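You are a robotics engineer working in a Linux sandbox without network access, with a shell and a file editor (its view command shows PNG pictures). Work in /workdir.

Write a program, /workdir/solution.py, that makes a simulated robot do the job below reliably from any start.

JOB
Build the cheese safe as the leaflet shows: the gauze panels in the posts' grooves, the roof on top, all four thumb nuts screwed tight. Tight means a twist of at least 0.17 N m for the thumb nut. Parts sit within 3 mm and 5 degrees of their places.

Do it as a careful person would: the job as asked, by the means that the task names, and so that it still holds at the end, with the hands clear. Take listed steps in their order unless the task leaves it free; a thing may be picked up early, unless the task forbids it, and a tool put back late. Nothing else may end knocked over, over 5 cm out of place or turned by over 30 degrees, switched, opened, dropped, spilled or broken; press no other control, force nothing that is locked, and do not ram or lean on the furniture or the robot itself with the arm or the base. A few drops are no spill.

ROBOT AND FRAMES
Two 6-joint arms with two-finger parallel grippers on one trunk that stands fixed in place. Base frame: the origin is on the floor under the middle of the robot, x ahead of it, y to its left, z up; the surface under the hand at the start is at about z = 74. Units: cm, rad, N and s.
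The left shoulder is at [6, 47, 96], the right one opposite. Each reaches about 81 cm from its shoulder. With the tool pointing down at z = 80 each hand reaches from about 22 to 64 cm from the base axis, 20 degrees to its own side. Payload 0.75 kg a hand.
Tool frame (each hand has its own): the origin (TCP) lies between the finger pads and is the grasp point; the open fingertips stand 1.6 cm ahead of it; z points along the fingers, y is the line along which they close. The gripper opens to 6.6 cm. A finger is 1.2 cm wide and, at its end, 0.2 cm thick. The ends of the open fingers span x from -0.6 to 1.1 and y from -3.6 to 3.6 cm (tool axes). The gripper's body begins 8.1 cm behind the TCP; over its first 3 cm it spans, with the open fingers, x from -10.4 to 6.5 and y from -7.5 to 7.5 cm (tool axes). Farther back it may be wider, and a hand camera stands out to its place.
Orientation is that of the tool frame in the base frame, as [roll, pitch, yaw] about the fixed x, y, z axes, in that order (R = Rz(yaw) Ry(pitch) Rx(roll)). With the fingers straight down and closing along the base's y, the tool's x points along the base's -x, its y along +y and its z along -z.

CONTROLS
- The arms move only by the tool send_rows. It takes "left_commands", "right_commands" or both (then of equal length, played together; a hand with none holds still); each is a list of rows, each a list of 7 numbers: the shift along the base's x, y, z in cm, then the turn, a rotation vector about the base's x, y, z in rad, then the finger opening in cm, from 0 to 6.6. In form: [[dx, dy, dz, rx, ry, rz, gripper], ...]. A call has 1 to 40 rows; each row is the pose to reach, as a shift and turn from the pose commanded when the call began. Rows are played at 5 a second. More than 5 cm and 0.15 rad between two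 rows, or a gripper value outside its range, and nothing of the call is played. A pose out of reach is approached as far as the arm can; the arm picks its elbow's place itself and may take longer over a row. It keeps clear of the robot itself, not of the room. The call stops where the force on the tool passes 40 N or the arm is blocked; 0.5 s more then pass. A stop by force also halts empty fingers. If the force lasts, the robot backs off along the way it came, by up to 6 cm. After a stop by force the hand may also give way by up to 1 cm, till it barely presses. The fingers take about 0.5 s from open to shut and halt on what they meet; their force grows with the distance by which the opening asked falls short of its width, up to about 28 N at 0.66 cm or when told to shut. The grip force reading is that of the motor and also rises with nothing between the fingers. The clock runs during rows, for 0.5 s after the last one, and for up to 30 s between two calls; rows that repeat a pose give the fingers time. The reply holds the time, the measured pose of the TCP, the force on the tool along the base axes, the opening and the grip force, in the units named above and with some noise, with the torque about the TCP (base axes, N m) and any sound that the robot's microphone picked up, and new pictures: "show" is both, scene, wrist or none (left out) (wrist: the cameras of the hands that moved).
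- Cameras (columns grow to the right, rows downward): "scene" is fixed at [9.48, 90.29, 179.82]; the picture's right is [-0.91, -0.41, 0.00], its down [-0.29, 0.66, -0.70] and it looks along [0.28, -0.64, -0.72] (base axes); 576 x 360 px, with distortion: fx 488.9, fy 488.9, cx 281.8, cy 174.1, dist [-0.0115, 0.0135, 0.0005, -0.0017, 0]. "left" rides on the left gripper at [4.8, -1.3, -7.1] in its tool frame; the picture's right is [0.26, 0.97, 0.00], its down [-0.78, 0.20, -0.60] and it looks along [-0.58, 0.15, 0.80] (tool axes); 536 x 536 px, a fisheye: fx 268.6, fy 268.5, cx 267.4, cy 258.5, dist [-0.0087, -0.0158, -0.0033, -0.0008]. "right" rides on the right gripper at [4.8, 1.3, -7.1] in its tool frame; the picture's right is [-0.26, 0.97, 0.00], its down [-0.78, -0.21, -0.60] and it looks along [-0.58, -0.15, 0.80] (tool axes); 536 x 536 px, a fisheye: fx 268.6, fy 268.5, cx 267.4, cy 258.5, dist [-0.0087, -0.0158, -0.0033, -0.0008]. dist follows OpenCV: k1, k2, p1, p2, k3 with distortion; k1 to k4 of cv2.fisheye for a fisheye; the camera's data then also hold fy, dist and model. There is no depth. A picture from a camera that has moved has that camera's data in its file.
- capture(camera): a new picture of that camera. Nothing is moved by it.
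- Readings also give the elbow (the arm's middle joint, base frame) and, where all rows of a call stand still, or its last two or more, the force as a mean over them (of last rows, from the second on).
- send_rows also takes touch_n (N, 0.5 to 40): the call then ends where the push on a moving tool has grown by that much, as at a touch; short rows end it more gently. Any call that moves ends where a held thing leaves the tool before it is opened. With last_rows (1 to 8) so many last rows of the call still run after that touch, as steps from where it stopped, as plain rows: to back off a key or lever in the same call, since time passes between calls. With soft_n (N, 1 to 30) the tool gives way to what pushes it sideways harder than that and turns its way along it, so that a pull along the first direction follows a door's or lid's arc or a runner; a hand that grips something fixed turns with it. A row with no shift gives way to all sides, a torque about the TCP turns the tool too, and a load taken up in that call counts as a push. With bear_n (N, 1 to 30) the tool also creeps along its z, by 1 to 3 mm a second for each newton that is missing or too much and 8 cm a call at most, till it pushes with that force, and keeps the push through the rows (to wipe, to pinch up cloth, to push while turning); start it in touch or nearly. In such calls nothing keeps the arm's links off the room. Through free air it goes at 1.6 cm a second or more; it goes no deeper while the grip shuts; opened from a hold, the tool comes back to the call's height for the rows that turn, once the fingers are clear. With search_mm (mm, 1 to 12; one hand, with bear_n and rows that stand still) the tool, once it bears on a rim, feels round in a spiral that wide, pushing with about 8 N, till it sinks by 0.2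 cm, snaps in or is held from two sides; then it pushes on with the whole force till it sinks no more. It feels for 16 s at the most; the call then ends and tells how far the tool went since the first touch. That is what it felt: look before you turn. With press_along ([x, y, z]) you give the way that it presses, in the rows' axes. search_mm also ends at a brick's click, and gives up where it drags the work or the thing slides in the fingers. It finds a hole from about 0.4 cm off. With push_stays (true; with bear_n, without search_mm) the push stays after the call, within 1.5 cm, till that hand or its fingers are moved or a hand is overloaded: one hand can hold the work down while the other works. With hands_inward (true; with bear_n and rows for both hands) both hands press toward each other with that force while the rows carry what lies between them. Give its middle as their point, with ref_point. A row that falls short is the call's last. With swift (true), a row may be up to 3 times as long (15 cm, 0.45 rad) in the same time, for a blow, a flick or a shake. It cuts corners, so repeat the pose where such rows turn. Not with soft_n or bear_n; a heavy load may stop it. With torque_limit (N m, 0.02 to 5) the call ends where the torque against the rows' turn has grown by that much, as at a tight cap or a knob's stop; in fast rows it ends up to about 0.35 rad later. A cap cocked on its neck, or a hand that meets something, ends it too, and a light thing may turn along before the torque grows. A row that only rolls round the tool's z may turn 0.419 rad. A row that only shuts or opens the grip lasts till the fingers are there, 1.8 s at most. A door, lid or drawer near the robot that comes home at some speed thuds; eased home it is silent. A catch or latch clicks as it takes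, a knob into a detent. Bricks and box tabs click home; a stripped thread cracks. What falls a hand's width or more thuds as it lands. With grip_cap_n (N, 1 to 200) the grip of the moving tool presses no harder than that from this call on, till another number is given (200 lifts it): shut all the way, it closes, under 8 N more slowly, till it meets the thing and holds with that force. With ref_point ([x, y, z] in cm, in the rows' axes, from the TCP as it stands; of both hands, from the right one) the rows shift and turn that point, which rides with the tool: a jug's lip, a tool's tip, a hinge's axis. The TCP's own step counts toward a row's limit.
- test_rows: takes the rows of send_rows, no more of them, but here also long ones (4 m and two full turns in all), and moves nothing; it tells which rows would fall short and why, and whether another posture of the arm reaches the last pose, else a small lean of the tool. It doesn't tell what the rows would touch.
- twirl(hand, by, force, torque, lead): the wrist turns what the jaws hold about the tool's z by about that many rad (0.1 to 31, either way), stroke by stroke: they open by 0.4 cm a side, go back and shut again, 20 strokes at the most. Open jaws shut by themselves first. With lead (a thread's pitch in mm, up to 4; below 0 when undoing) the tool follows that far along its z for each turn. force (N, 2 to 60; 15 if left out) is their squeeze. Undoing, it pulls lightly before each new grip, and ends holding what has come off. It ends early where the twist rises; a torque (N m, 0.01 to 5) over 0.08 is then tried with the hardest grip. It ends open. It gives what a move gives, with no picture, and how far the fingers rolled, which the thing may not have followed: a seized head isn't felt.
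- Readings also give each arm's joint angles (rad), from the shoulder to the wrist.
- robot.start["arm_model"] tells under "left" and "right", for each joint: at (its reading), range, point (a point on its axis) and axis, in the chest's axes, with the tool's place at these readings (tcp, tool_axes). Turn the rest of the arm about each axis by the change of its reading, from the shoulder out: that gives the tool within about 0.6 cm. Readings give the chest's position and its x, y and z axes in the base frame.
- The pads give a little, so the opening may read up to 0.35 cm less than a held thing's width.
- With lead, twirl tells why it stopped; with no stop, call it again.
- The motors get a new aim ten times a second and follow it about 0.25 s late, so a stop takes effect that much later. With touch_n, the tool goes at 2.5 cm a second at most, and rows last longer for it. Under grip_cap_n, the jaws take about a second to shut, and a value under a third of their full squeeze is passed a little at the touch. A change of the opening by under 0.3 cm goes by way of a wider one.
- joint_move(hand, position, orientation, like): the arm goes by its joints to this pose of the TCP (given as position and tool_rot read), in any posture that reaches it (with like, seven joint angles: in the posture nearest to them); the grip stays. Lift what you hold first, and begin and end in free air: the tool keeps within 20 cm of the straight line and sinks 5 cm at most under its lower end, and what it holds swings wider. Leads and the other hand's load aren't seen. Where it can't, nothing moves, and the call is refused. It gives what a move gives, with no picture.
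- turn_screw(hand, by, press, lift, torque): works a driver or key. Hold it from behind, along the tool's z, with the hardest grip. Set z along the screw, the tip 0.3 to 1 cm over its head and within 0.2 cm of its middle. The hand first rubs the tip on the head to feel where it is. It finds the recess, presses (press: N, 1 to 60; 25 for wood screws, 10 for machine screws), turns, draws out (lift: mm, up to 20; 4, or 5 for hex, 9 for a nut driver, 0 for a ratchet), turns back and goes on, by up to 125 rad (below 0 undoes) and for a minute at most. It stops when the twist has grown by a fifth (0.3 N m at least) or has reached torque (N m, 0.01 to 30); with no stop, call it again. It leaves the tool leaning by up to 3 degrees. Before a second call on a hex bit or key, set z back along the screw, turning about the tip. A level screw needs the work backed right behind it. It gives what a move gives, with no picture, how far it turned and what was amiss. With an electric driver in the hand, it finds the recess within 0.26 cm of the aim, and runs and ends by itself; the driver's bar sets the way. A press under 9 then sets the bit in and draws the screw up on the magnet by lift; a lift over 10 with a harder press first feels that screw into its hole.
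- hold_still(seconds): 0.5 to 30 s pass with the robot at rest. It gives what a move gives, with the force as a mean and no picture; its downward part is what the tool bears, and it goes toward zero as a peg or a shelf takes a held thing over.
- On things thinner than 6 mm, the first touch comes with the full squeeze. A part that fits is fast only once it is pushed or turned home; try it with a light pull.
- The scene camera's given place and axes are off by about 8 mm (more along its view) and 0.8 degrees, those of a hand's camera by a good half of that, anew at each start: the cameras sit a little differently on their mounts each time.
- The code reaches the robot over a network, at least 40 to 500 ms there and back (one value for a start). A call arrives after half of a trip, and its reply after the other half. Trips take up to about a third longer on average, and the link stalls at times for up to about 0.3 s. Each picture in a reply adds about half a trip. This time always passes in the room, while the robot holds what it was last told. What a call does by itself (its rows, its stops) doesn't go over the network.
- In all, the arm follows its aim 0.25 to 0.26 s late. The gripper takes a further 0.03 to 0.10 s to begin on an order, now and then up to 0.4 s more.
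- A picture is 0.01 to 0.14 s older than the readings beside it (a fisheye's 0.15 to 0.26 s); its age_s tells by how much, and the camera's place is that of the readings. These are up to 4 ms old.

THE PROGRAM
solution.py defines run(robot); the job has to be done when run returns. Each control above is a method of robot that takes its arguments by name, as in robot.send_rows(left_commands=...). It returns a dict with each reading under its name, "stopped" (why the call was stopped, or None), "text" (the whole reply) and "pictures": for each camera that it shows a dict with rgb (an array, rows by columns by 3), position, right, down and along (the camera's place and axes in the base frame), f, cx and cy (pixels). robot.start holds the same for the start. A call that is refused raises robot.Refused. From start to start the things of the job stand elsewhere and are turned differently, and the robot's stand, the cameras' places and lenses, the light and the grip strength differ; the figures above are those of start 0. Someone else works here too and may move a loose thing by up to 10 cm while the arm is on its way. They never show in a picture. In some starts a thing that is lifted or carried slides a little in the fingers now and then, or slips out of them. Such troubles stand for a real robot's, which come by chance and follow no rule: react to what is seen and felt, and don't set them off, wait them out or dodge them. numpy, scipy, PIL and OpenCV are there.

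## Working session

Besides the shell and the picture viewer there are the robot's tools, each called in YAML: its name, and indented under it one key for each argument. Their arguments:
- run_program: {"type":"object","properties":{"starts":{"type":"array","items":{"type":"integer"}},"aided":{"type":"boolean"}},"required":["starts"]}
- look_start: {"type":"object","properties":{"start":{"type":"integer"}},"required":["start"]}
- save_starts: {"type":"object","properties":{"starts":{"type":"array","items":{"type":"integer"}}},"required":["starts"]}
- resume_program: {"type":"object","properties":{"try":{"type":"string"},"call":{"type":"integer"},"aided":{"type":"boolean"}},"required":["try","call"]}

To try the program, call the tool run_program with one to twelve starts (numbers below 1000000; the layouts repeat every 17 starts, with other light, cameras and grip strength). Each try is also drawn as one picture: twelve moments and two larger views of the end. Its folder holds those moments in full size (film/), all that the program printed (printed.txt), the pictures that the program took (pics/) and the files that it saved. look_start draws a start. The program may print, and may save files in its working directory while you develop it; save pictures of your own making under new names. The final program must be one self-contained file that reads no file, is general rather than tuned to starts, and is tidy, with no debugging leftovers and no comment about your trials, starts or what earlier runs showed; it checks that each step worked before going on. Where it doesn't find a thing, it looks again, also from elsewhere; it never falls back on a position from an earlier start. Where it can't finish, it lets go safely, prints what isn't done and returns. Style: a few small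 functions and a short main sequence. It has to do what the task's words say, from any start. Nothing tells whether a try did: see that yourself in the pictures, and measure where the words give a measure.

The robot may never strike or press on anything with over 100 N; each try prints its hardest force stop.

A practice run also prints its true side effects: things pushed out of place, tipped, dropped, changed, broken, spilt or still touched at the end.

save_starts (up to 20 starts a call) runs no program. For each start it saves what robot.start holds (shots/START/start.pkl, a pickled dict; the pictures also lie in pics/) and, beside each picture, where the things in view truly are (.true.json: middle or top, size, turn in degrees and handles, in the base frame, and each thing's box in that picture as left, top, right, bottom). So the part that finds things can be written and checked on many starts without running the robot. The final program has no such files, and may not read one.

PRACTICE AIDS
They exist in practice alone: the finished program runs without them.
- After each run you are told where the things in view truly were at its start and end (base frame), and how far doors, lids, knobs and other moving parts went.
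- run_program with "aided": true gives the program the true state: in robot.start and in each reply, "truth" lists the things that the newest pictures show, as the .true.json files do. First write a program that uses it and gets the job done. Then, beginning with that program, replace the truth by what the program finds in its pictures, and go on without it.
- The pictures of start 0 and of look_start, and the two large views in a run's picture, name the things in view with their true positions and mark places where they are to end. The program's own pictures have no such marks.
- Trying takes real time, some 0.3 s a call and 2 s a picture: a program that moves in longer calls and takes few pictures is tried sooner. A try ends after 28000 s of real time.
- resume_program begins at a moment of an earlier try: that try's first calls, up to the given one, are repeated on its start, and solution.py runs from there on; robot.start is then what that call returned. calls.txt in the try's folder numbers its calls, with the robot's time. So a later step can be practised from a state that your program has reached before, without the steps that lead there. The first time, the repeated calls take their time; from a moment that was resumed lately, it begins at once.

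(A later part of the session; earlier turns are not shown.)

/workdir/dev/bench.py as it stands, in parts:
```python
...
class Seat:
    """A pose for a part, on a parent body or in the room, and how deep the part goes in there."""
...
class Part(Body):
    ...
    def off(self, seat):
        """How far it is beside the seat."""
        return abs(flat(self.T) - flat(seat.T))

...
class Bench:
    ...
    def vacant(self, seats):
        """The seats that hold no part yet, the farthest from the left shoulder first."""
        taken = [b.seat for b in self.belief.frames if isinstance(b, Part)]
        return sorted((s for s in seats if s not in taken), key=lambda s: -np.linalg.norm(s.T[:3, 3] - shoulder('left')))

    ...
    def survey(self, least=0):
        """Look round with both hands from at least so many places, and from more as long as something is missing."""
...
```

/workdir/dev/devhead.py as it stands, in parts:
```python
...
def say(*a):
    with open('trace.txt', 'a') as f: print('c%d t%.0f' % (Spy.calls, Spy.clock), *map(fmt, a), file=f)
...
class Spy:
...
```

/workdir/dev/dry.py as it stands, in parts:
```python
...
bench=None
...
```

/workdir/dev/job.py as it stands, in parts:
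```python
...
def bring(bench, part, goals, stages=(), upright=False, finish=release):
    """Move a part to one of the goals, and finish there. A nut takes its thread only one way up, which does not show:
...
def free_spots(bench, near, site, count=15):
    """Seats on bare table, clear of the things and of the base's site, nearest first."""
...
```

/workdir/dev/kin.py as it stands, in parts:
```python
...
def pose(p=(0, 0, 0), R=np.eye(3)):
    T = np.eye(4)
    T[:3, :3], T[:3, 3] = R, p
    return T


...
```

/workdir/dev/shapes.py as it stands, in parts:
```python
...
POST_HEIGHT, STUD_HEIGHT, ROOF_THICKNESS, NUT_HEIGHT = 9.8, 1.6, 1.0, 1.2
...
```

```bash
cd /workdir && cat dev/arm.py dev/find.py
```

```text
# ---------------------------------------------------------------- one arm

MOUNT = dict(left=(4.78, -1.26, -7.03, -0.5441, -0.4185, 1.264), right=(4.83, 1.25, -7.01, -0.4485, -0.5822, 1.7588))
SWAY = sigmas(0.06, 0.06, 0.002, 0.002)
OPEN, REACH, EASY_REACH = 6.6, 59.3, 57.5


class Failure(Exception):
    """A step did not work."""


class Slipped(Failure):
    """The part has left the fingers."""


class Misfit(Failure):
    """The held part does not go into its place."""


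def row_length(a, b):
    """The step between two poses, as a share of the longest row."""
    step = untwist(inv(a) @ b)
    return max(np.linalg.norm(step[:3]) / 4.8, np.linalg.norm(step[3:]) / 0.146, 1e-4)


def between(a, b, count):
    return [a @ twist(untwist(inv(a) @ b) * (k + 1) / count) for k in range(count)]


class Arm:
    """Moves the true tool, as calibrated by the pictures, and makes up for the friction in the joints."""

    def __init__(self, robot, belief, hand):
        self.robot, self.hand, self.opening, self.held, self.stopped = robot, hand, OPEN, None, None
        self.joints = Joints(belief, hand)
        self.tool = Frame(belief, np.eye(4), self.joints, SWAY)
        self.camera = Frame(belief, twist(MOUNT[hand]), self.tool, sigmas(0.4, 0.4, 0.012, 0.012))
        self.fingers = [Body(belief, 'finger', finger_shape(s), parent=self.tool) for s in (-1, 1)]
        self.read(robot.start)
        self.aim, self.samples = self.neutral(), 0

    def read(self, reply):
        q = ik(self.hand, read_tool(reply, self.hand))
        keep = np.exp(-np.linalg.norm(q - self.joints.q) / 0.4)
        self.tool.state = twist(keep * untwist(self.tool.state))
        self.tool.doubt(SWAY * np.sqrt(1 - keep ** 2), keep)
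        self.joints.q, self.reply, self.gap = q, reply, reply[self.hand + '_finger_gap']
        self.roll = SIDE[self.hand] * q[5]
        for side, finger in zip((-1, 1), self.fingers):
            finger.state = pose((0, side * self.gap / 2, 0))

    def neutral(self):
        """The command that keeps the arm where it is without a push."""
        return fk(self.hand, self.joints.q + np.mean(self.play(self.joints.q), 0))

    def ease(self):
        self.send(between(self.aim, self.neutral(), 2 + int(row_length(self.aim, self.neutral()))))

    def angles(self, T):
        return ik(self.hand, T @ inv(self.tool.state)) - self.joints.state

    def wrist(self, T):
        return T[:3, 3] - HAND * T[:3, 2] - shoulder(self.hand)

    def strain(self, T):
        """Near zero for an easy pose; over 100 for one past the reach or a joint's end, or too near the robot's stand."""
        stretch = np.linalg.norm(self.wrist(T))
        if stretch > REACH:
            return 100 + stretch
        q = self.angles(T)
        room = min((q - LOW).min(), (HIGH - q).min())
        stand = (T[2, 3] < 86.5) * (19.8 + 3.2 * abs(T[0, 1]) + 7 * T[0, 2] + 0.5 * (85 - T[2, 3]) - T[0, 3])
        joints = 100 * (room < 0.06) + 10 * max(0, 0.3 - room) + 30 * max(0, 0.4 - q[4]) + 0.2 * abs(q[5])
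        return max(0, stretch - 55.5) ** 2 + 6 * max(0, stand) ** 2 + joints

    def nearest(self, T, reach=EASY_REACH):
        """The pose, drawn in toward the shoulder as far as the reach demands."""
        w = self.wrist(T)
        share = np.sqrt(max(reach ** 2 - w[2] ** 2, 1)) / np.hypot(*w[:2])
        return pose(np.r_[w[:2], 0] * min(0, share - 1)) @ T

    def play(self, q):
        """How far each joint's command leads the joint while it falls, and while it rises."""
        radius = np.hypot(*self.wrist(fk(self.hand, q))[:2])
        return 1e-3 * np.array([[-1.8, -4 - 0.85 * radius, -11.5, -1.9, -4, -2.8], [1.8, 4 - 0.2 * radius, 2.2, 1.9, 4, 2.8]])

    def send(self, aims, opening=None, **options):
        openings = np.broadcast_to(self.opening if opening is None else opening, len(aims))
        rows = [[*(T[:3, 3] - self.aim[:3, 3]), *rotvec(T[:3, :3] @ self.aim[:3, :3].T), o] for T, o in zip(aims, openings)]
        self.aim, self.opening = aims[-1], openings[-1]
        self.read(self.robot.send_rows(**{self.hand + '_commands': np.array(rows).tolist()}, **options))
        self.stopped = self.reply['stopped'] or ('out of reach' if 'out of reach' in self.reply['text'] else None)
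        if self.stopped:
            self.aim, self.samples = self.neutral(), 0
        if self.held and abs(self.gap - self.held.width) > 0.35:
            part, self.held = self.held, None
            raise Slipped('the %s slipped out of the fingers' % part.name)

    def paced(self, stops, speed):
        """Joint angles, row by row, that pass through the stops and start and end gently."""
        poses = [fk(self.hand, q) for q in stops]
        mark = np.cumsum([0] + [row_length(a, b) for a, b in zip(poses, poses[1:])])
        count = int(1.25 * mark[-1] / speed) + 4
        pace = np.minimum(np.minimum(np.arange(count), np.arange(count)[::-1]) + 0.5, 3.5)
        return np.transpose([np.interp(np.cumsum(pace) / pace.sum(), mark / mark[-1], column) for column in stops.T])

    def course(self, goals):
        """Commands that lead the joints through the given angles, and the way each joint goes last."""
        q, lead, way, aims = self.joints.q, ik(self.hand, self.aim) - self.joints.q, np.zeros(6), [self.aim]
        for goal in goals:
            moves = np.abs(goal - q) > 3e-4
            way = np.where(moves, np.sign(goal - q), way)
            lead, q = np.where(way == 0, lead, np.where(way < 0, *self.play(goal))), np.where(moves, goal, q)
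            aim = fk(self.hand, q + lead)
            aims += between(aims[-1], aim, int(row_length(aims[-1], aim)) + 1)
        return aims[1:], way

    def move(self, *poses, speed=1.0, opening=None, free=True, look=False, halts=False, **options):
        """Go through the poses. free: nothing is touched at the end, so the joints' lead can be taken as usual."""
        before = self.joints.q
        stops = np.array([before] + [np.clip(self.angles(T), LOW + 0.03, HIGH - 0.03) for T in poses])
        legs = [stops[k:k + 2] for k in range(len(poses))] if halts else [stops]
        aims, way = self.course(np.concatenate([self.paced(leg, speed) for leg in legs]))
        aims += aims[-1:] * (1 + look)
        for first in range(0, len(aims), 40):
            last = first + 40 >= len(aims)
            self.send(aims[first:first + 40], opening, **options, **({'show': 'wrist'} if look and last else {}))
            if self.stopped:
                return False
        q = self.joints.q
        lead, usual = ik(self.hand, self.aim) - q, np.where(way < 0, *self.play(q))
        note('move', self, poses[-1], way, lead, usual)  # DEV
        if free:
            self.samples += 1
            gain = max(1 / self.samples, 0.15) * (way != 0) * (np.abs(q - before) > 3e-3)
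            self.aim = fk(self.hand, q + lead + gain * (usual - lead))
        return True

    def line(self, T):
        """Poses on the straight line from the tool to T."""
        return between(self.tool.T, T, 1 + int(2.5 * row_length(self.tool.T, T)))

    def column(self, T, z):
        """Poses from T up to the level z, as straight up as the reach allows."""
        reach, height = max(EASY_REACH, np.linalg.norm(self.wrist(T))), max(z - T[2, 3], 0)
        return [self.nearest(raised(T, h), reach) for h in np.linspace(0, height, 1 + int(np.ceil(height / 3)))]

    def bearing(self, T):
        """A pose as its place, its yaw from the arm's direction, and its lean."""
        R = rot_z(-self.direction(T[:3, 3])) @ T[:3, :3]
        return np.r_[T[:3, 3], np.arctan2(-R[0, 1], R[1, 1]), -np.arcsin(R[2, 0])]

    def direction(self, point):
        return np.arctan2(*(point - shoulder(self.hand))[1::-1])

    def way(self, T, z):
        """Poses that lead up to the level z, across with the load kept level, and down to T."""
        up, back = self.column(self.tool.T, z), self.column(T, z)
        across = np.linspace(self.bearing(up[-1]), self.bearing(back[-1]), 9)[1:-1]
        return up[1:] + [self.nearest(pose(b[:3], down(self.direction(b[:3]) + b[3], b[4]))) for b in across] + back[::-1]

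    def grip(self, opening, **options):
        self.send([self.aim] * 2, opening, **options)

    def view(self):
        """A picture from where the arm rests. The fingers' outline in it ties the camera to the tool."""
        if self.hand not in (self.reply.get('pictures') or {}) or self.reply is self.robot.start:
            self.send([self.aim], show='wrist')
        picture, self.reply = self.reply['pictures'][self.hand], dict(self.reply, pictures=None)
        if self.gap > 0.3:
            lock(View(picture, self.camera, darkest=45), self.fingers)
        return View(picture, self.camera)
# ---------------------------------------------------------------- finding things in a picture

CELL, PATCH = 0.5, 36
ASTRAY, LOOSE, ROLLED = sigmas(0.6, 0.02, 0.001, 0.06), sigmas(4, 0.02, 0.001, 0.2), np.array([0.03, 0.6, 0.6, 0.2, 0, 0])
GRID = np.stack(np.meshgrid(np.arange(0, 100, CELL), np.arange(-85, 85, CELL), indexing='ij'), -1)
# Where a nut may be, from a stud's tip: on the stud, leaning on it, or beside it.
AT_STUD = [twist((out * np.cos(a), out * np.sin(a), z, -tilt * np.sin(a), tilt * np.cos(a), 0))
           for out, z, tilt, ways in ((0, -0.3, 0, 1), (0.63, -0.21, 0.38, 8), (1.6, -0.6, 0, 12)) for a in np.arange(ways) * 2 * PI / ways]


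def could_be(paint, f):
    """Which features fit a paint."""
    _, warm, green = np.moveaxis(f, -1, 0)
    wood = (warm > 0.08) & (green < 0.15)
    return dict(table=(warm < -0.08) & (green < 0.1), slate=(warm < 0.05) & (green < 0.1), wood=wood, post=wood,
                pale=(warm > -0.08) | (green > 0.1), green=green > 0.12, handle=(warm > 0.05) & (green < -0.01))[paint]


def from_above(view, z, hiding):
    """The picture's features on the level z, cell by cell, and where that level shows past the hiding bodies."""
    P = np.dstack([GRID, np.full(GRID.shape[:2], z)])
    uv, eye = view.pixel(P), view.camera.T[:3, 3]
    steep = np.linalg.norm(P - eye, axis=2) < 1.9 * (eye[2] - TABLE_Z) + 5
    return sample(view.features, uv), view.sees(uv) & steep & (sample(hiding, (uv - 2) / 4) == 0)


def covered(view, bodies, ground='table'):
    """A coarse mask of where, with these bodies, the picture shows another paint than the ground's."""
    uv = np.stack(np.meshgrid(*[np.arange(2.0, len(view.open), 4)] * 2), -1)
    mask = (view.cast(bodies, uv.reshape(-1, 2))[1] != PAINT[ground]).reshape(uv.shape[:2])
    return cv2.dilate(mask.astype(np.uint8), np.ones((3, 3)))


def template(body):
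    """A body, its load and the table round it from straight above: for each paint some points and their height."""
    size, eye = body.points.max(0) + 3, body.T[:3, 3] + (0, 0, 1e4)
    points = np.random.default_rng(0).uniform(-1, 1, (2500, 3)) * size * (1, 1, 0)
    far, paint, _ = cast(body.family(), eye, (apply(body.T, points) - eye) / 1e4)
    for name in ('table', 'slate', 'wood', 'post', 'pale', 'green', 'handle'):
        m = (paint == PAINT[name]) & ((name != 'table') | (np.abs(points) > size - 2).any(1))
        if m.sum() > 15:
            yield name, points[m][:80, :2], max(TABLE_Z, eye[2] - np.median(far[m]))


def best_match(view, body, within):
    """The pose on the table, at most that far from the body's, where its paints fit the picture best."""
    hiding, layers = covered(view, [b for b in body.belief.bodies() if b.root is not body]), []
    for paint, points, z in template(body):
        f, seen = from_above(view, z, hiding)
        fits = could_be(paint, f).astype(np.uint8)
        layers.append((np.pad(np.where(seen, 2 * cv2.dilate(fits, np.ones((3, 3))) + fits, 1), PATCH), points))
    best, near = (0.0, body.T), np.linalg.norm(GRID - body.T[:2, 3], axis=2) < within
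    for yaw in np.radians(np.arange(0, 360, 6)):
        score = near.astype(np.float32)
        for value, points in layers:
            cells = np.round(points @ rot_z(yaw)[:2, :2].T / CELL).astype(int) + PATCH
            score *= sum(value[i:i + near.shape[0], j:j + near.shape[1]] for i, j in cells) / np.float32(3 * len(cells))
        k = np.unravel_index(score.argmax(), score.shape)
        if score[k] > best[0]:
            best = score[k], pose(np.r_[GRID[k], body.T[2, 3]], rot_z(yaw))
    return best


def nut_spots(view, z, known):
    """Places on the level z, likeliest first, where a small round patch that is no known body stands out from an even ground."""
    paint = 'table' if z < TABLE_Z + 0.5 else 'wood'
    f, seen = from_above(view, z + 0.8, covered(view, known, paint))
    if paint == 'wood' and seen.any():
        f[~seen] = np.median(f[seen], 0)
    ground = cv2.medianBlur(np.clip(100 * (f - (3, 0, 0)) + 128, 0, 255).astype(np.uint8), 13) / 100 + (1.72, -1.28, -1.28)
    odd = np.minimum(np.linalg.norm(f - ground, axis=2) / 0.2, 1)
    r = np.hypot(*np.mgrid[-6:7, -6:7]) * CELL
    inside, around = (lambda a, m=m: cv2.filter2D(a.astype(np.float32), -1, m / m.sum()) for m in (r < 1.2, (r > 2.1) & (r < 3.1)))
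    score = inside(odd * seen) - 1.5 * around(odd * seen) / (around(seen) + 0.01) + 0.2 * (paint == 'wood')
    score *= could_be(paint, ground) & (around(seen) > 0.4)
    peaks = np.argwhere((score > 0.5) & (score == cv2.dilate(score, np.ones((7, 7)))))
    return [(score[i, j], pose(np.r_[GRID[i, j], z])) for i, j in sorted(peaks, key=lambda k: -score[k[0], k[1]])]


def lock(view, bodies, enough=0.3):
    """Fit the bodies; undo the fit unless enough of their edges agree."""
    return view.camera.belief.keep_best(fit, [(view, bodies)], enough)


def nudge(view, body, T):
    """Take it that the body shows at T: the camera was off if it can have been by so much, else the body is new there."""
    belief, p = body.belief, body.T[:3, 3]
    J = body.slopes() - view.camera.slopes()
    J = np.r_[(J[:3] + np.cross(J[3:].T, p).T)[:2], J[5:]]
    miss = np.r_[(T[:3, 3] - p)[:2], heading(T @ inv(body.T))]
    pull = np.linalg.solve(J @ belief.cov @ J.T + np.diag([0.5, 0.5, 0.1]) ** 2, miss)
    if body.found and miss @ pull < 12:
        body.doubt(sigmas(0.3, 0, 0, 0.03))
        for frame in belief.frames:
            frame.correct(frame.state, belief.cov[frame.cols] @ J.T @ pull)
    else:
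        body.put(T, None, LOOSE)


def search(view, body, within):
    """Find a thing that stands on the table by its paints, then fit it either way round. Gives the fit's score, or 0."""
    def trial(turn, handicap):
        nudge(view, body, T @ pose(R=rot_z(turn)))
        return fit(view, body.family(), 16) - handicap

    likeness, T = best_match(view, body, within)
    if likeness < (0.2 if body.found else 0.5):
        return 0.0
    T = T if np.cos(heading(T @ inv(body.T))) > 0 else T @ pose(R=rot_z(PI))
    return body.belief.keep_best(trial, ((0, 0), (PI, 0.1 if body.found else 0)), 0.45)


def find_nut(view, nut, near, within):
    """Find a nut on the level of a place, at most that far from it; one that fell may stand on its rim. Gives the fit's score, or 0."""
    def trial(T, sigma):
        nut.put(T, None, sigma)
        return fit(view, [nut], 8)

    for likeness, T in nut_spots(view, near[2], [b for b in nut.belief.bodies() if b is not nut])[:6]:
        lying = [(T, LOOSE * (1, 1, 1, 1, 1, 0))], max(1.25 - likeness, 0.5 * (near[2] > TABLE_Z + 0.5))
        standing = [(T @ pose(R=rot_z(nut.facing() + k * PI / 6)) @ ON_RIM, ROLLED) for k in range(-2, 4) if nut.fell], 0.62
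        if np.linalg.norm(T[:3, 3] - near) < within and any(nut.belief.keep_best(trial, *way) for way in (lying, standing)):
            return nut.score
    return 0.0


def find_at_stud(view, nut, stud):
    """Find a nut on a stud, leaning on it or beside it."""
    def trial(T):
        nut.put(stud.T @ T @ pose(R=rot_z(heading(nut.T) - heading(stud.T))), stud.parent, sigmas(0.25, 0.05, 1 - T[2, 2], 0))
        return fit(view, [nut], 8)

    if not nut.belief.keep_best(trial, zip(AT_STUD), 0.5):
        return False
    nut.seat = stud if nut.off(stud) < 0.7 and not nut.leans() else Seat(stud.parent, nut.state)
    return True


def follow(view, body):
    """Fit a thing that may have been moved: where it was, or else near there or all round if that is clearly better."""
    def there():
        return fit(view, body.family())

    def near():
        body.doubt(ASTRAY)
        return there()

    def around():
        return find_nut(view, body, np.r_[body.T[:2, 3], TABLE_Z], 14) if body.name == 'nut' else search(view, body, 14)

    saved = body.belief.save()
    best, state = 0.3, saved
    for attempt, handicap in ((there, 0), (near, 0.15), (around, 0.18)):
        score = attempt() - handicap if best < 0.75 else 0
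        if score > best:
            best, state = score, body.belief.save()
        body.belief.restore(saved)
    body.belief.restore(state)
    return state is not saved
```

```bash
cd /workdir && cat dev/x10.py dev/x9.py dev/devhead.py build.sh final.sh dry.sh dev/dry.py dev/dry10.py dev/head.txt
```

```text
def main(robot):
    global bench
    bench = Bench(robot)
    if not note('resume', bench): find_parts(bench)
    try:
        for k, nut in enumerate(sorted(bench.nuts, key=lambda n: np.linalg.norm(n.T[:3, 3] - shoulder('right')))[:3]):
            stages = [Seat(bench.roof, pose((x, y, ROOF_THICKNESS))) for x in (-3.5, 3.5) for y in (-5.5, 5.5)]
            goals = stages if k == 2 else free_spots(bench, Seat(None, pose((42, -15, 74))), pose((0, 0, 0)), 6)
            nut.fell = nut.inverted = True
            bring(bench, nut, goals)
            if k < 2:
                retrieve(bench, bench.arms[1], nut, [])
                say('RETRIEVED', nut.T[:3, 3], nut.stands(), np.degrees(nut.facing()), nut.score)
            if nut.stands(): bring(bench, nut, goals)
    except Failure as e: print(e)
    let_go(bench)
_lower, _DAB, NLOW = lower, DABBING, [0]
def lower(bench, arm, seat, turn):
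    global DABBING
    if seat not in bench.studs: return _lower(bench, arm, seat, turn)
    k = NLOW[0]; NLOW[0] += 1; keep = seat.state; a = 1000 * Spy.clock % 6.283
    r = {0: 0.3, 2: 0.5}.get(k, 0)
    if k == 2: DABBING = _DAB[:2] + _DAB[-1:]
    seat.state = keep @ pose((r * np.cos(a), r * np.sin(a), 0)); say('INJECT', k, float(r), (seat.T[:3, :3] @ (seat.state - keep)[:3, 3]) @ arm.tool.T[:3, :3])
    try: _lower(bench, arm, seat, turn)
    finally: seat.state, DABBING = keep, _DAB


import pickle, time, os
LOG = []
RESUME = None
np.set_printoptions(precision=2, suppress=True, linewidth=200)
D = np.radians
def fmt(a):
    if isinstance(a, (float, np.floating)): return '%.2f' % a
    if isinstance(a, np.ndarray) and a.shape == (6,): return '[%.2f %.2f %.2f|%.0f %.0f %.0f]' % (*a[:3], *(1e3 * a[3:]))
    return str(a)
def say(*a):
    with open('trace.txt', 'a') as f: print('c%d t%.0f' % (Spy.calls, Spy.clock), *map(fmt, a), file=f)
def note(kind, *a):
    if kind == 'move':
        arm, T, way, lead, usual = a
        LOG.append(dict(kind=kind, h=arm.hand, q=arm.joints.q, goal=arm.angles(T), way=way, lead=lead, usual=usual, force=arm.reply[arm.hand + '_contact_force']))
    if kind == 'view':
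        view, arm, used, shown = a
        im = cv2.resize(view.rgb.astype(np.uint8), None, fx=1.5, fy=1.5, interpolation=cv2.INTER_CUBIC)
        for uv, good, _ in view.drawn.values():
            for p, g in zip(uv, good): cv2.circle(im, np.int32(((p + .5) * 1.5 - .5) * 16), 12, (0, 255, 0) if g else (255, 0, 0), -1, cv2.LINE_AA, 4)
        cv2.imwrite('v%03d.jpg' % Spy.calls, im[..., ::-1], [1, 88])
        say('  view', arm.hand[0], 'fing %.2f' % np.mean([f.score for f in arm.fingers]), ' '.join(
            ('' if r in shown else 'LOST') + '(' + ' '.join('%s:%.2f/%d' % (b.name, b.score, b.count) for b in r.family() if b.count) + ')' for r in used))
    if kind == 'say': say(*a)
    if kind == 'nut': report(*a)
    if kind == 'truth' and a[1].name == 'nut' and a[0].reply.get('truth'): say('   true nut', tr(a[0], 'nut', a[1].T[:3, 3], 4), 'post', tr(a[0], 'post', a[1].T[:3, 3], 4), 'roof', tr(a[0], 'roof'))
    if kind == 'after': AFTER(*a)
    if kind == 'search': say('  search', a[0].name, a[1], np.round(a[2], 2))
    if kind == 'state': pickle.dump(dump_state(a[0]), open('state%03d.pkl' % Spy.calls, 'wb')); say('STATE', Spy.calls)
    if kind == 'before':
        LOG.append(dict(kind=kind, call=Spy.calls, state=dump_state(a[0]), h=a[1].hand))
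    if kind == 'resume' and RESUME:
        load_state(a[0], pickle.load(open(RESUME, 'rb'))); return True
AFTER = lambda *a: None
def tr(arm, word, near=None, r=3):
    return [(x['centre'], x['yaw'], x['tilt']) for x in arm.reply.get('truth') or [] if word in x['name'] and (near is None or np.hypot(*(np.array(x['centre']) - near)[:2]) < r)]
def report(tag, arm, nut):
    r = arm.reply; seat = nut.seat if nut.parent is not arm.tool else nut; n = tr(arm, 'nut', seat.T[:3, 3], 3); ro = tr(arm, 'roof')
    say(tag, 'tz %.2f' % r[arm.hand + '_wrist_torque'][2], 'roll %.3f' % arm.roll, 'lead6 %.0f' % (1e3 * (ik(arm.hand, arm.aim) - arm.joints.q)[5]),
        'gap', arm.gap, 'gf', r[arm.hand + '_grip_force'], 'tool', arm.tool.T[:3, 3] - seat.T[:3, 3], r[arm.hand + '_contact_force'], 'nut', n and ro and (n[0][0], n[0][1] - ro[0][1]), 'roof', ro)
class Spy:
    calls = 0; clock = 0
    def __init__(s, robot): s.robot = robot; s.start = robot.start; s.Refused = robot.Refused; s.t0 = time.time()
    def __getattr__(s, name):
        def call(**kw):
            t = time.time(); r = getattr(s.robot, name)(**kw); Spy.calls += 1; Spy.clock = r['clock']
            LOG.append(dict(kind='call', name=name, kw=kw, reply=r, real=time.time() - t))
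            if r.get('stopped'): say('  STOP', r['stopped'])
            if any(w in r['text'] for w in ('sound', 'heard', 'thud', 'crack', 'click')): say('  SOUND', extra(r))
            return r
        return call
def run(robot):
    robot = Spy(robot)
    try: main(robot)
    finally:
        print('calls', Spy.calls, 'clock', round(Spy.clock), 'real', round(time.time() - robot.t0), 'in calls', round(sum(l.get('real', 0) for l in LOG)))
        for l in LOG:
            for p in ((l.get('reply') or {}).get('pictures') or {}).values(): p['rgb'] = cv2.imencode('.jpg', np.ascontiguousarray(p['rgb'][..., :3]), [1, 95])[1]
            if 'state' in l: l['state']['cov'] = l['state']['cov'].astype(np.float64)
        pickle.dump(LOG, open('log.pkl', 'wb'))
def tpose(t, dz=0): return pose(np.array(t['centre']) + [0, 0, dz], rot_z(D(t['yaw'])))
def extra(r):
    skip = ('clock', 'left_', 'right_', 'chest', 'left joints', 'right joints', 'truth')
    return ' | '.join(l for l in r['text'].split('\n') if not l.startswith(skip))[:600]
def all_seats(b): return b.sockets + b.grooves + [b.crown] + b.studs
def dump_state(b):
    B = b.belief; ix = {id(f): i for i, f in enumerate(B.frames)}
    seat = lambda s: all_seats(b).index(s) if s in all_seats(b) else (ix.get(id(s.parent)), s.state, s.depth)
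    return dict(cov=B.cov.copy(), frames=[(f.state, ix.get(id(f.parent)), f.found, seat(f.seat) if hasattr(f, 'seat') else None) for f in B.frames],
                turned=[n.turned for n in b.nuts], fell=[(n.fell, n.inverted) for n in b.nuts], arms=[(a.aim, a.opening, a.joints.q, ix.get(id(a.held)), a.gap) for a in b.arms], bare=b.bare.astype(np.int8))
def load_state(b, S, read=True):
    B = b.belief; B.cov = S['cov'].copy(); fr = lambda p: None if p is None else B.frames[p]; b.bare = S['bare'].astype(float)
    for f, (s, p, k, seat) in zip(B.frames, S['frames']):
        f.state, f.parent, f.found = s, fr(p), k
        if seat is not None: f.seat = all_seats(b)[seat] if isinstance(seat, int) else Seat(fr(seat[0]), *seat[1:])
    for n, t in zip(b.nuts, S.get('turned', ())): n.turned = t
    for n, t in zip(b.nuts, S.get('fell', ())): n.fell, n.inverted = t
    for a, (aim, o, q, held, gap) in zip(b.arms, S['arms']):
        a.aim, a.opening, a.joints.q, a.held, a.gap = aim, o, q, fr(held), gap
        if read: a.read(a.reply); a.samples = 3
#!/bin/bash
# ./build.sh [extra files]  -> dev build of solution.py
cd /workdir/dev; for f in kin.py shapes.py vis.py find.py arm.py bench.py job.py devhead.py "$@"; do cat $f; echo; done > ../solution.py; python3 -m py_compile ../solution.py
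#!/bin/bash
# tidy build of solution.py
cd /workdir/dev; python3 - <<'PY'
import re
text = '\n\n\n'.join(open(f + '.py').read().strip('\n') for f in 'kin shapes vis find arm bench job'.split()) + '\n'
text = ''.join(l for l in text.splitlines(True) if not l.rstrip().endswith('# DEV'))
text = text.replace('def main(robot):', 'def run(robot):')
text = open('head.txt').read() + text
assert 'note(' not in text and 'drawn[' not in text and 'DEV' not in text
open('../solution.py', 'w').write(text)
PY
python3 -m py_compile ../solution.py; wc -l ../solution.py
cd /workdir; (python3 dev/dry.py 0 1 2 3 4 5 6 7 /workdir/dev/dry9.py > /tmp/d1.txt 2>&1 &  python3 dev/dry.py 8 9 10 11 12 13 14 15 16 /workdir/dev/dry9.py > /tmp/d2.txt 2>&1; wait); cat /tmp/d1.txt /tmp/d2.txt | grep -v "thumb nut is tight\|note(\|Warning" | sed 's/ po[LR].*|/ |/; s/np.float64//'
# kinematic dry run of the job from the stored surveys: no pictures, perfect moves; reports near-collisions
exec(open('/workdir/dev/util.py').read())
src=open('/workdir/dev/devhead.py').read(); exec(src[src.index('def all_seats'):]); exec(src[src.index('def fmt'):src.index('def say')])
VERB='-v' in sys.argv
def extra(r): return ''
class Fake:
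    class Refused(Exception): pass
    def __init__(s,start): s.start=start; s.r=dict(start,pictures=None); s.t=0; s.calls=0; s.worst=(9,''); s.nv=0
    def put(s,h,T):
        s.r=dict(s.r); s.r[h+'_position']=T[:3,3]; s.r[h+'_tool_rot']=Rotation.from_matrix(T[:3,:3]).as_euler('xyz')
    def send_rows(s,**kw):
        for h in SIDE:
            rows=kw.get(h+'_commands')
            if not rows: continue
            A=bench.arms[h=='right']; T0=read_tool(s.r,h); rows=np.array(rows); assert len(rows)<=40
            pts=obstacles(bench,T0[:3,3],A.held) if 0 else np.concatenate([np.r_[b.outline(np.array([40,0,170.]),.015)[0]] for b in bench.things(A.held)])
            for r in rows:
                T=pose(T0[:3,3]+r[:3],Rotation.from_rotvec(r[3:6]).as_matrix()@T0[:3,:3]); Tt=fk(h,ik(h,T)+A.joints.state)@A.tool.state
                x,y,z=apply(inv(Tt),pts).T
                c=min(np.max([np.abs(x+1.95)-8.45,np.abs(y)-7.5,z+8.1],0).min(),np.max([np.abs(x-5)-2,np.abs(y)-3.5,z+5.8],0).min())
                if c<s.worst[0]: s.worst=(round(c,1),'hand %s c%d %s'%(h,s.calls,A.held and A.held.name))
                if A.held and len(rows)>12 and kw.get('show'):
                    P=apply(Tt@A.held.state@inv(A.held.T),A.held.outline(np.array([40,0,170.]),.01)[0])
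                    c=min(b.gap(P).min() for b in bench.things(A.held))
                    if c<min(s.worst[0],.15) and np.linalg.norm(r[:3])>1.5: s.worst=(round(c,1),'load %s c%d'%(A.held.name,s.calls))
            s.put(h,T); s.r[h+'_finger_gap']=rows[-1,6] or s.width; s.t+=len(rows)*.2+.7; s.calls+=1
        return s.r
    def twirl(s,**kw): return dict(s.r,**{'fingers rolled':3})
def note(kind,*a):
    if kind=='say':
        if a[0]=='route': rb.width=dict(post=2.3,panel=.5,roof=1.8,nut=2.25)[a[1]]; line.append('%s%s%.0f%s:%.0f'%(a[1][:2],a[3][0].upper(),a[5],'' if a[-1] else '*',a[2]))
        if a[0]=='slide': rb.width=1.36; line.append('slide%s%.2f:%.0f'%(a[3][0].upper(),a[2],a[1]))
        if a[0]=='site': line.append('(%.0f,%.0f,%.0f c%.0f e%.0f)'%(a[1][0].real,a[1][0].imag,a[2][0],a[3],a[6]))
        if VERB: print(rb.calls,*map(fmt,a))
    if kind=='resume':
        global bench; bench=a[0]; load_state(bench,pickle.load(open(f'/workdir/dev/survey/{L}.pkl','rb')),False)
        for A in bench.arms: rb.put(A.hand,fk(A.hand,A.joints.q))
        for A in bench.arms: A.read(rb.r); A.aim=A.neutral()
        return True
Arm.play=lambda s,q:np.zeros((2,6))
def nolook(s,arm,wanted=None):
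    rb.nv+=1
    for b in s.things(): b.score=1
    return None,s.things()
def screw_down(*a): return .45
bench=None
SHOW={}
Bench.look=nolook
for a in sys.argv[1:]:
    if a.endswith(".py"): exec(open(a).read())
for L in [int(a) for a in sys.argv[1:] if a.isdigit()]:
    rb=Fake(pickle.load(open(f'/workdir/shots/{L}/start.pkl','rb'))); line=[]; t0=time.time(); main(rb)
    print(L,' '.join(line),'| t%.0f c%d v%d'%(rb.t,rb.calls,rb.nv),rb.worst,'%.0fs'%(time.time()-t0),flush=True)
PAST_THREAD=-9
_sn=start_nuts
def start_nuts(bench):
    for n in bench.nuts:
        if n.seat not in bench.studs: n.inverted=True; bring(bench,n,[Seat(bench.roof, pose((x, y, ROOF_THICKNESS))) for x in (-3.5, 3.5) for y in (-5.5, 5.5)]) if 0 else 0
    _sn(bench)
"""Builds the cheese safe: posts into the base, gauze panels into their grooves, the roof on top, the thumb nuts tight.

All things are found and followed by fitting their shapes to the hand cameras' pictures, which also calibrates the arms.
Lengths are in cm, angles in rad, and poses are 4 x 4 matrices.
"""
```

```bash
cd /workdir && time bash dry.sh 2>&1 | tail -30; nproc
```

```text
0 (39,14,78 c66 e30) slideL0.00:5 (39,14,78 c64 e30) | t655 c229 v107 ((1.1), 'hand right c112 nut') 3s
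1 (33,6,72 c10 e21) slideL0.00:1 (33,6,72 c9 e21) | t631 c217 v100 ((1.2), 'hand right c126 None') 3s
2 (32,7,-106 c13 e21) slideL0.00:6 (31,8,-106 c13 e21) | t611 c213 v99 ((1.9), 'hand left c15 None') 3s
3 (34,6,74 c22 e26) slideL0.00:5 (34,6,74 c20 e26) | t625 c218 v101 ((1.7), 'hand left c68 None') 3s
4 (34,6,-105 c20 e25) slideR0.00:7 (34,6,-105 c19 e25) | t653 c228 v105 ((0.9), 'hand left c14 None') 3s
5 (34,5,82 c77 e26) slideR0.00:1 (34,5,82 c81 e26) | t698 c247 v115 ((0.8), 'hand left c56 post') 4s
6 (40,5,70 c608 e30) slideL0.00:1 (40,6,70 c352 e30) slideR0.00:1 (40,6,70 c353 e30) | t710 c249 v115 ((0.3), 'hand left c86 panel') 4s
7 (33,14,-91 c25 e26) nuR15:3 (33,14,-91 c25 e26) slideL1.20:13 (34,14,-96 c25 e26) | t680 c233 v109 ((1.8), 'hand right c112 None') 4s
8 (33,7,-111 c11 e21) slideL0.00:6 (33,7,-111 c10 e21) | t642 c218 v102 ((1.1), 'hand left c2 None') 3s
9 (30,11,86 c17 e21) slideL0.00:9 (30,11,86 c15 e21) | t660 c228 v107 ((2.1), 'hand right c110 None') 3s
10 (34,7,74 c17 e24) slideL0.00:5 (34,7,74 c17 e24) | t614 c217 v101 ((1.7), 'hand left c69 None') 3s
11 (32,8,54 c18 e21) nuR15:2 (32,8,54 c18 e21) slideR0.00:1 (31,8,64 c13 e21) | t676 c232 v106 ((1.2), 'hand right c119 None') 4s
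12 (34,6,75 c22 e26) slideL0.00:0 (34,6,75 c22 e26) | t604 c209 v96 ((0.9), 'hand left c12 None') 3s
13 (33,6,74 c12 e21) slideL4.21:28 (33,7,70 c10 e21) slideL0.00:7 (33,7,70 c9 e21) | t640 c220 v102 ((1.1), 'hand left c16 None') 4s
14 (33,7,-108 c10 e21) slideR0.33:7 (32,7,-107 c10 e21) slideR0.00:1 (32,7,-107 c9 e21) | t639 c227 v104 ((1.7), 'hand left c78 None') 4s
15 (39,6,77 c185 e30) slideL0.00:10 (39,6,77 c180 e30) | t668 c232 v109 ((1.0), 'hand left c78 None') 4s
16 (33,14,91 c25 e26) slideL0.00:8 (33,14,91 c23 e26) | t656 c228 v107 ((1.8), 'hand right c105 None') 3s
2
real	0m32.001s
user	0m57.374s
sys	0m1.897s
```

```bash
cd /workdir && cat > dev/x11.py <<'EOF'
_set_nuts = set_nuts
def set_nuts(bench):
    bench.survey()
    stud = bench.vacant(bench.studs)[0]
    nuts = sorted((n for n in bench.nuts if n.found), key=lambda n: n.off(stud))
    nut = nuts[0]
    stages = [Seat(bench.roof, pose((x, y, ROOF_THICKNESS))) for x in (-3.5, 3.5) for y in (-5.5, 5.5)]
    on_roof = int(Spy.clock * 10) % 3 == 0
    say('INJECT flip; to roof:', on_roof, 'fell before', nut.fell)
    nut.fell = nut.inverted = True
    bring(bench, nut, stages if on_roof else free_spots(bench, nut, bench.base.T))
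    nut.fell, nut.inverted = True, False
    nuts[1].fell = True
    say('INJECT done')
    _set_nuts(bench)
EOF
./build.sh x11.py && python3 dev/dry.py 0 3 6 /workdir/dev/dry10.py 2>&1 | tail -8
```

```text
A thumb nut is tight, with a twist of about 0.33 N m.
A thumb nut is tight, with a twist of about 0.33 N m.
3 (34,6,74 c22 e26) slideL0.00:5 (34,6,74 c20 e26) poL24:5 poL0:1 poL0:1 poL0:0 paL10:3 paL10:2 paL0:1 paL0:1 roR20:3 nuR47*:37 nuL137*:12 nuL0*:30 nuR0:15 nuR15*:24 nuL47*:15 nuL137*:13 nuL0:8 nuR15*:25 nuL47*:15 nuL137*:13 nuL0:8 nuR15*:25 nuL47*:15 nuL137*:13 nuL0:8 | t871 c296 v137 (np.float64(0.4), 'hand right c112 None') 7s
A thumb nut is tight, with a twist of about 0.33 N m.
A thumb nut is tight, with a twist of about 0.33 N m.
A thumb nut is tight, with a twist of about 0.33 N m.
A thumb nut is tight, with a twist of about 0.33 N m.
6 (40,5,70 c608 e30) slideL0.00:1 (40,6,70 c352 e30) slideR0.00:1 (40,6,70 c353 e30) poL12*:21 poR12:2 poL24:8 poL24*:23 poL0:1 poL36:13 paL20:26 paL20:6 paL0:1 paL0:1 roR30:6 nuR47*:15 nuR137*:13 nuR0:23 nuR47*:14 nuR137*:13 nuR15*:30 nuL0:13 nuR30*:29 nuR47*:14 nuR137*:13 nuR0:8 nuR30*:29 nuL47*:21 nuL137*:17 nuL0:8 | t911 c315 v147 (np.float64(0.3), 'hand left c86 panel') 8s
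```

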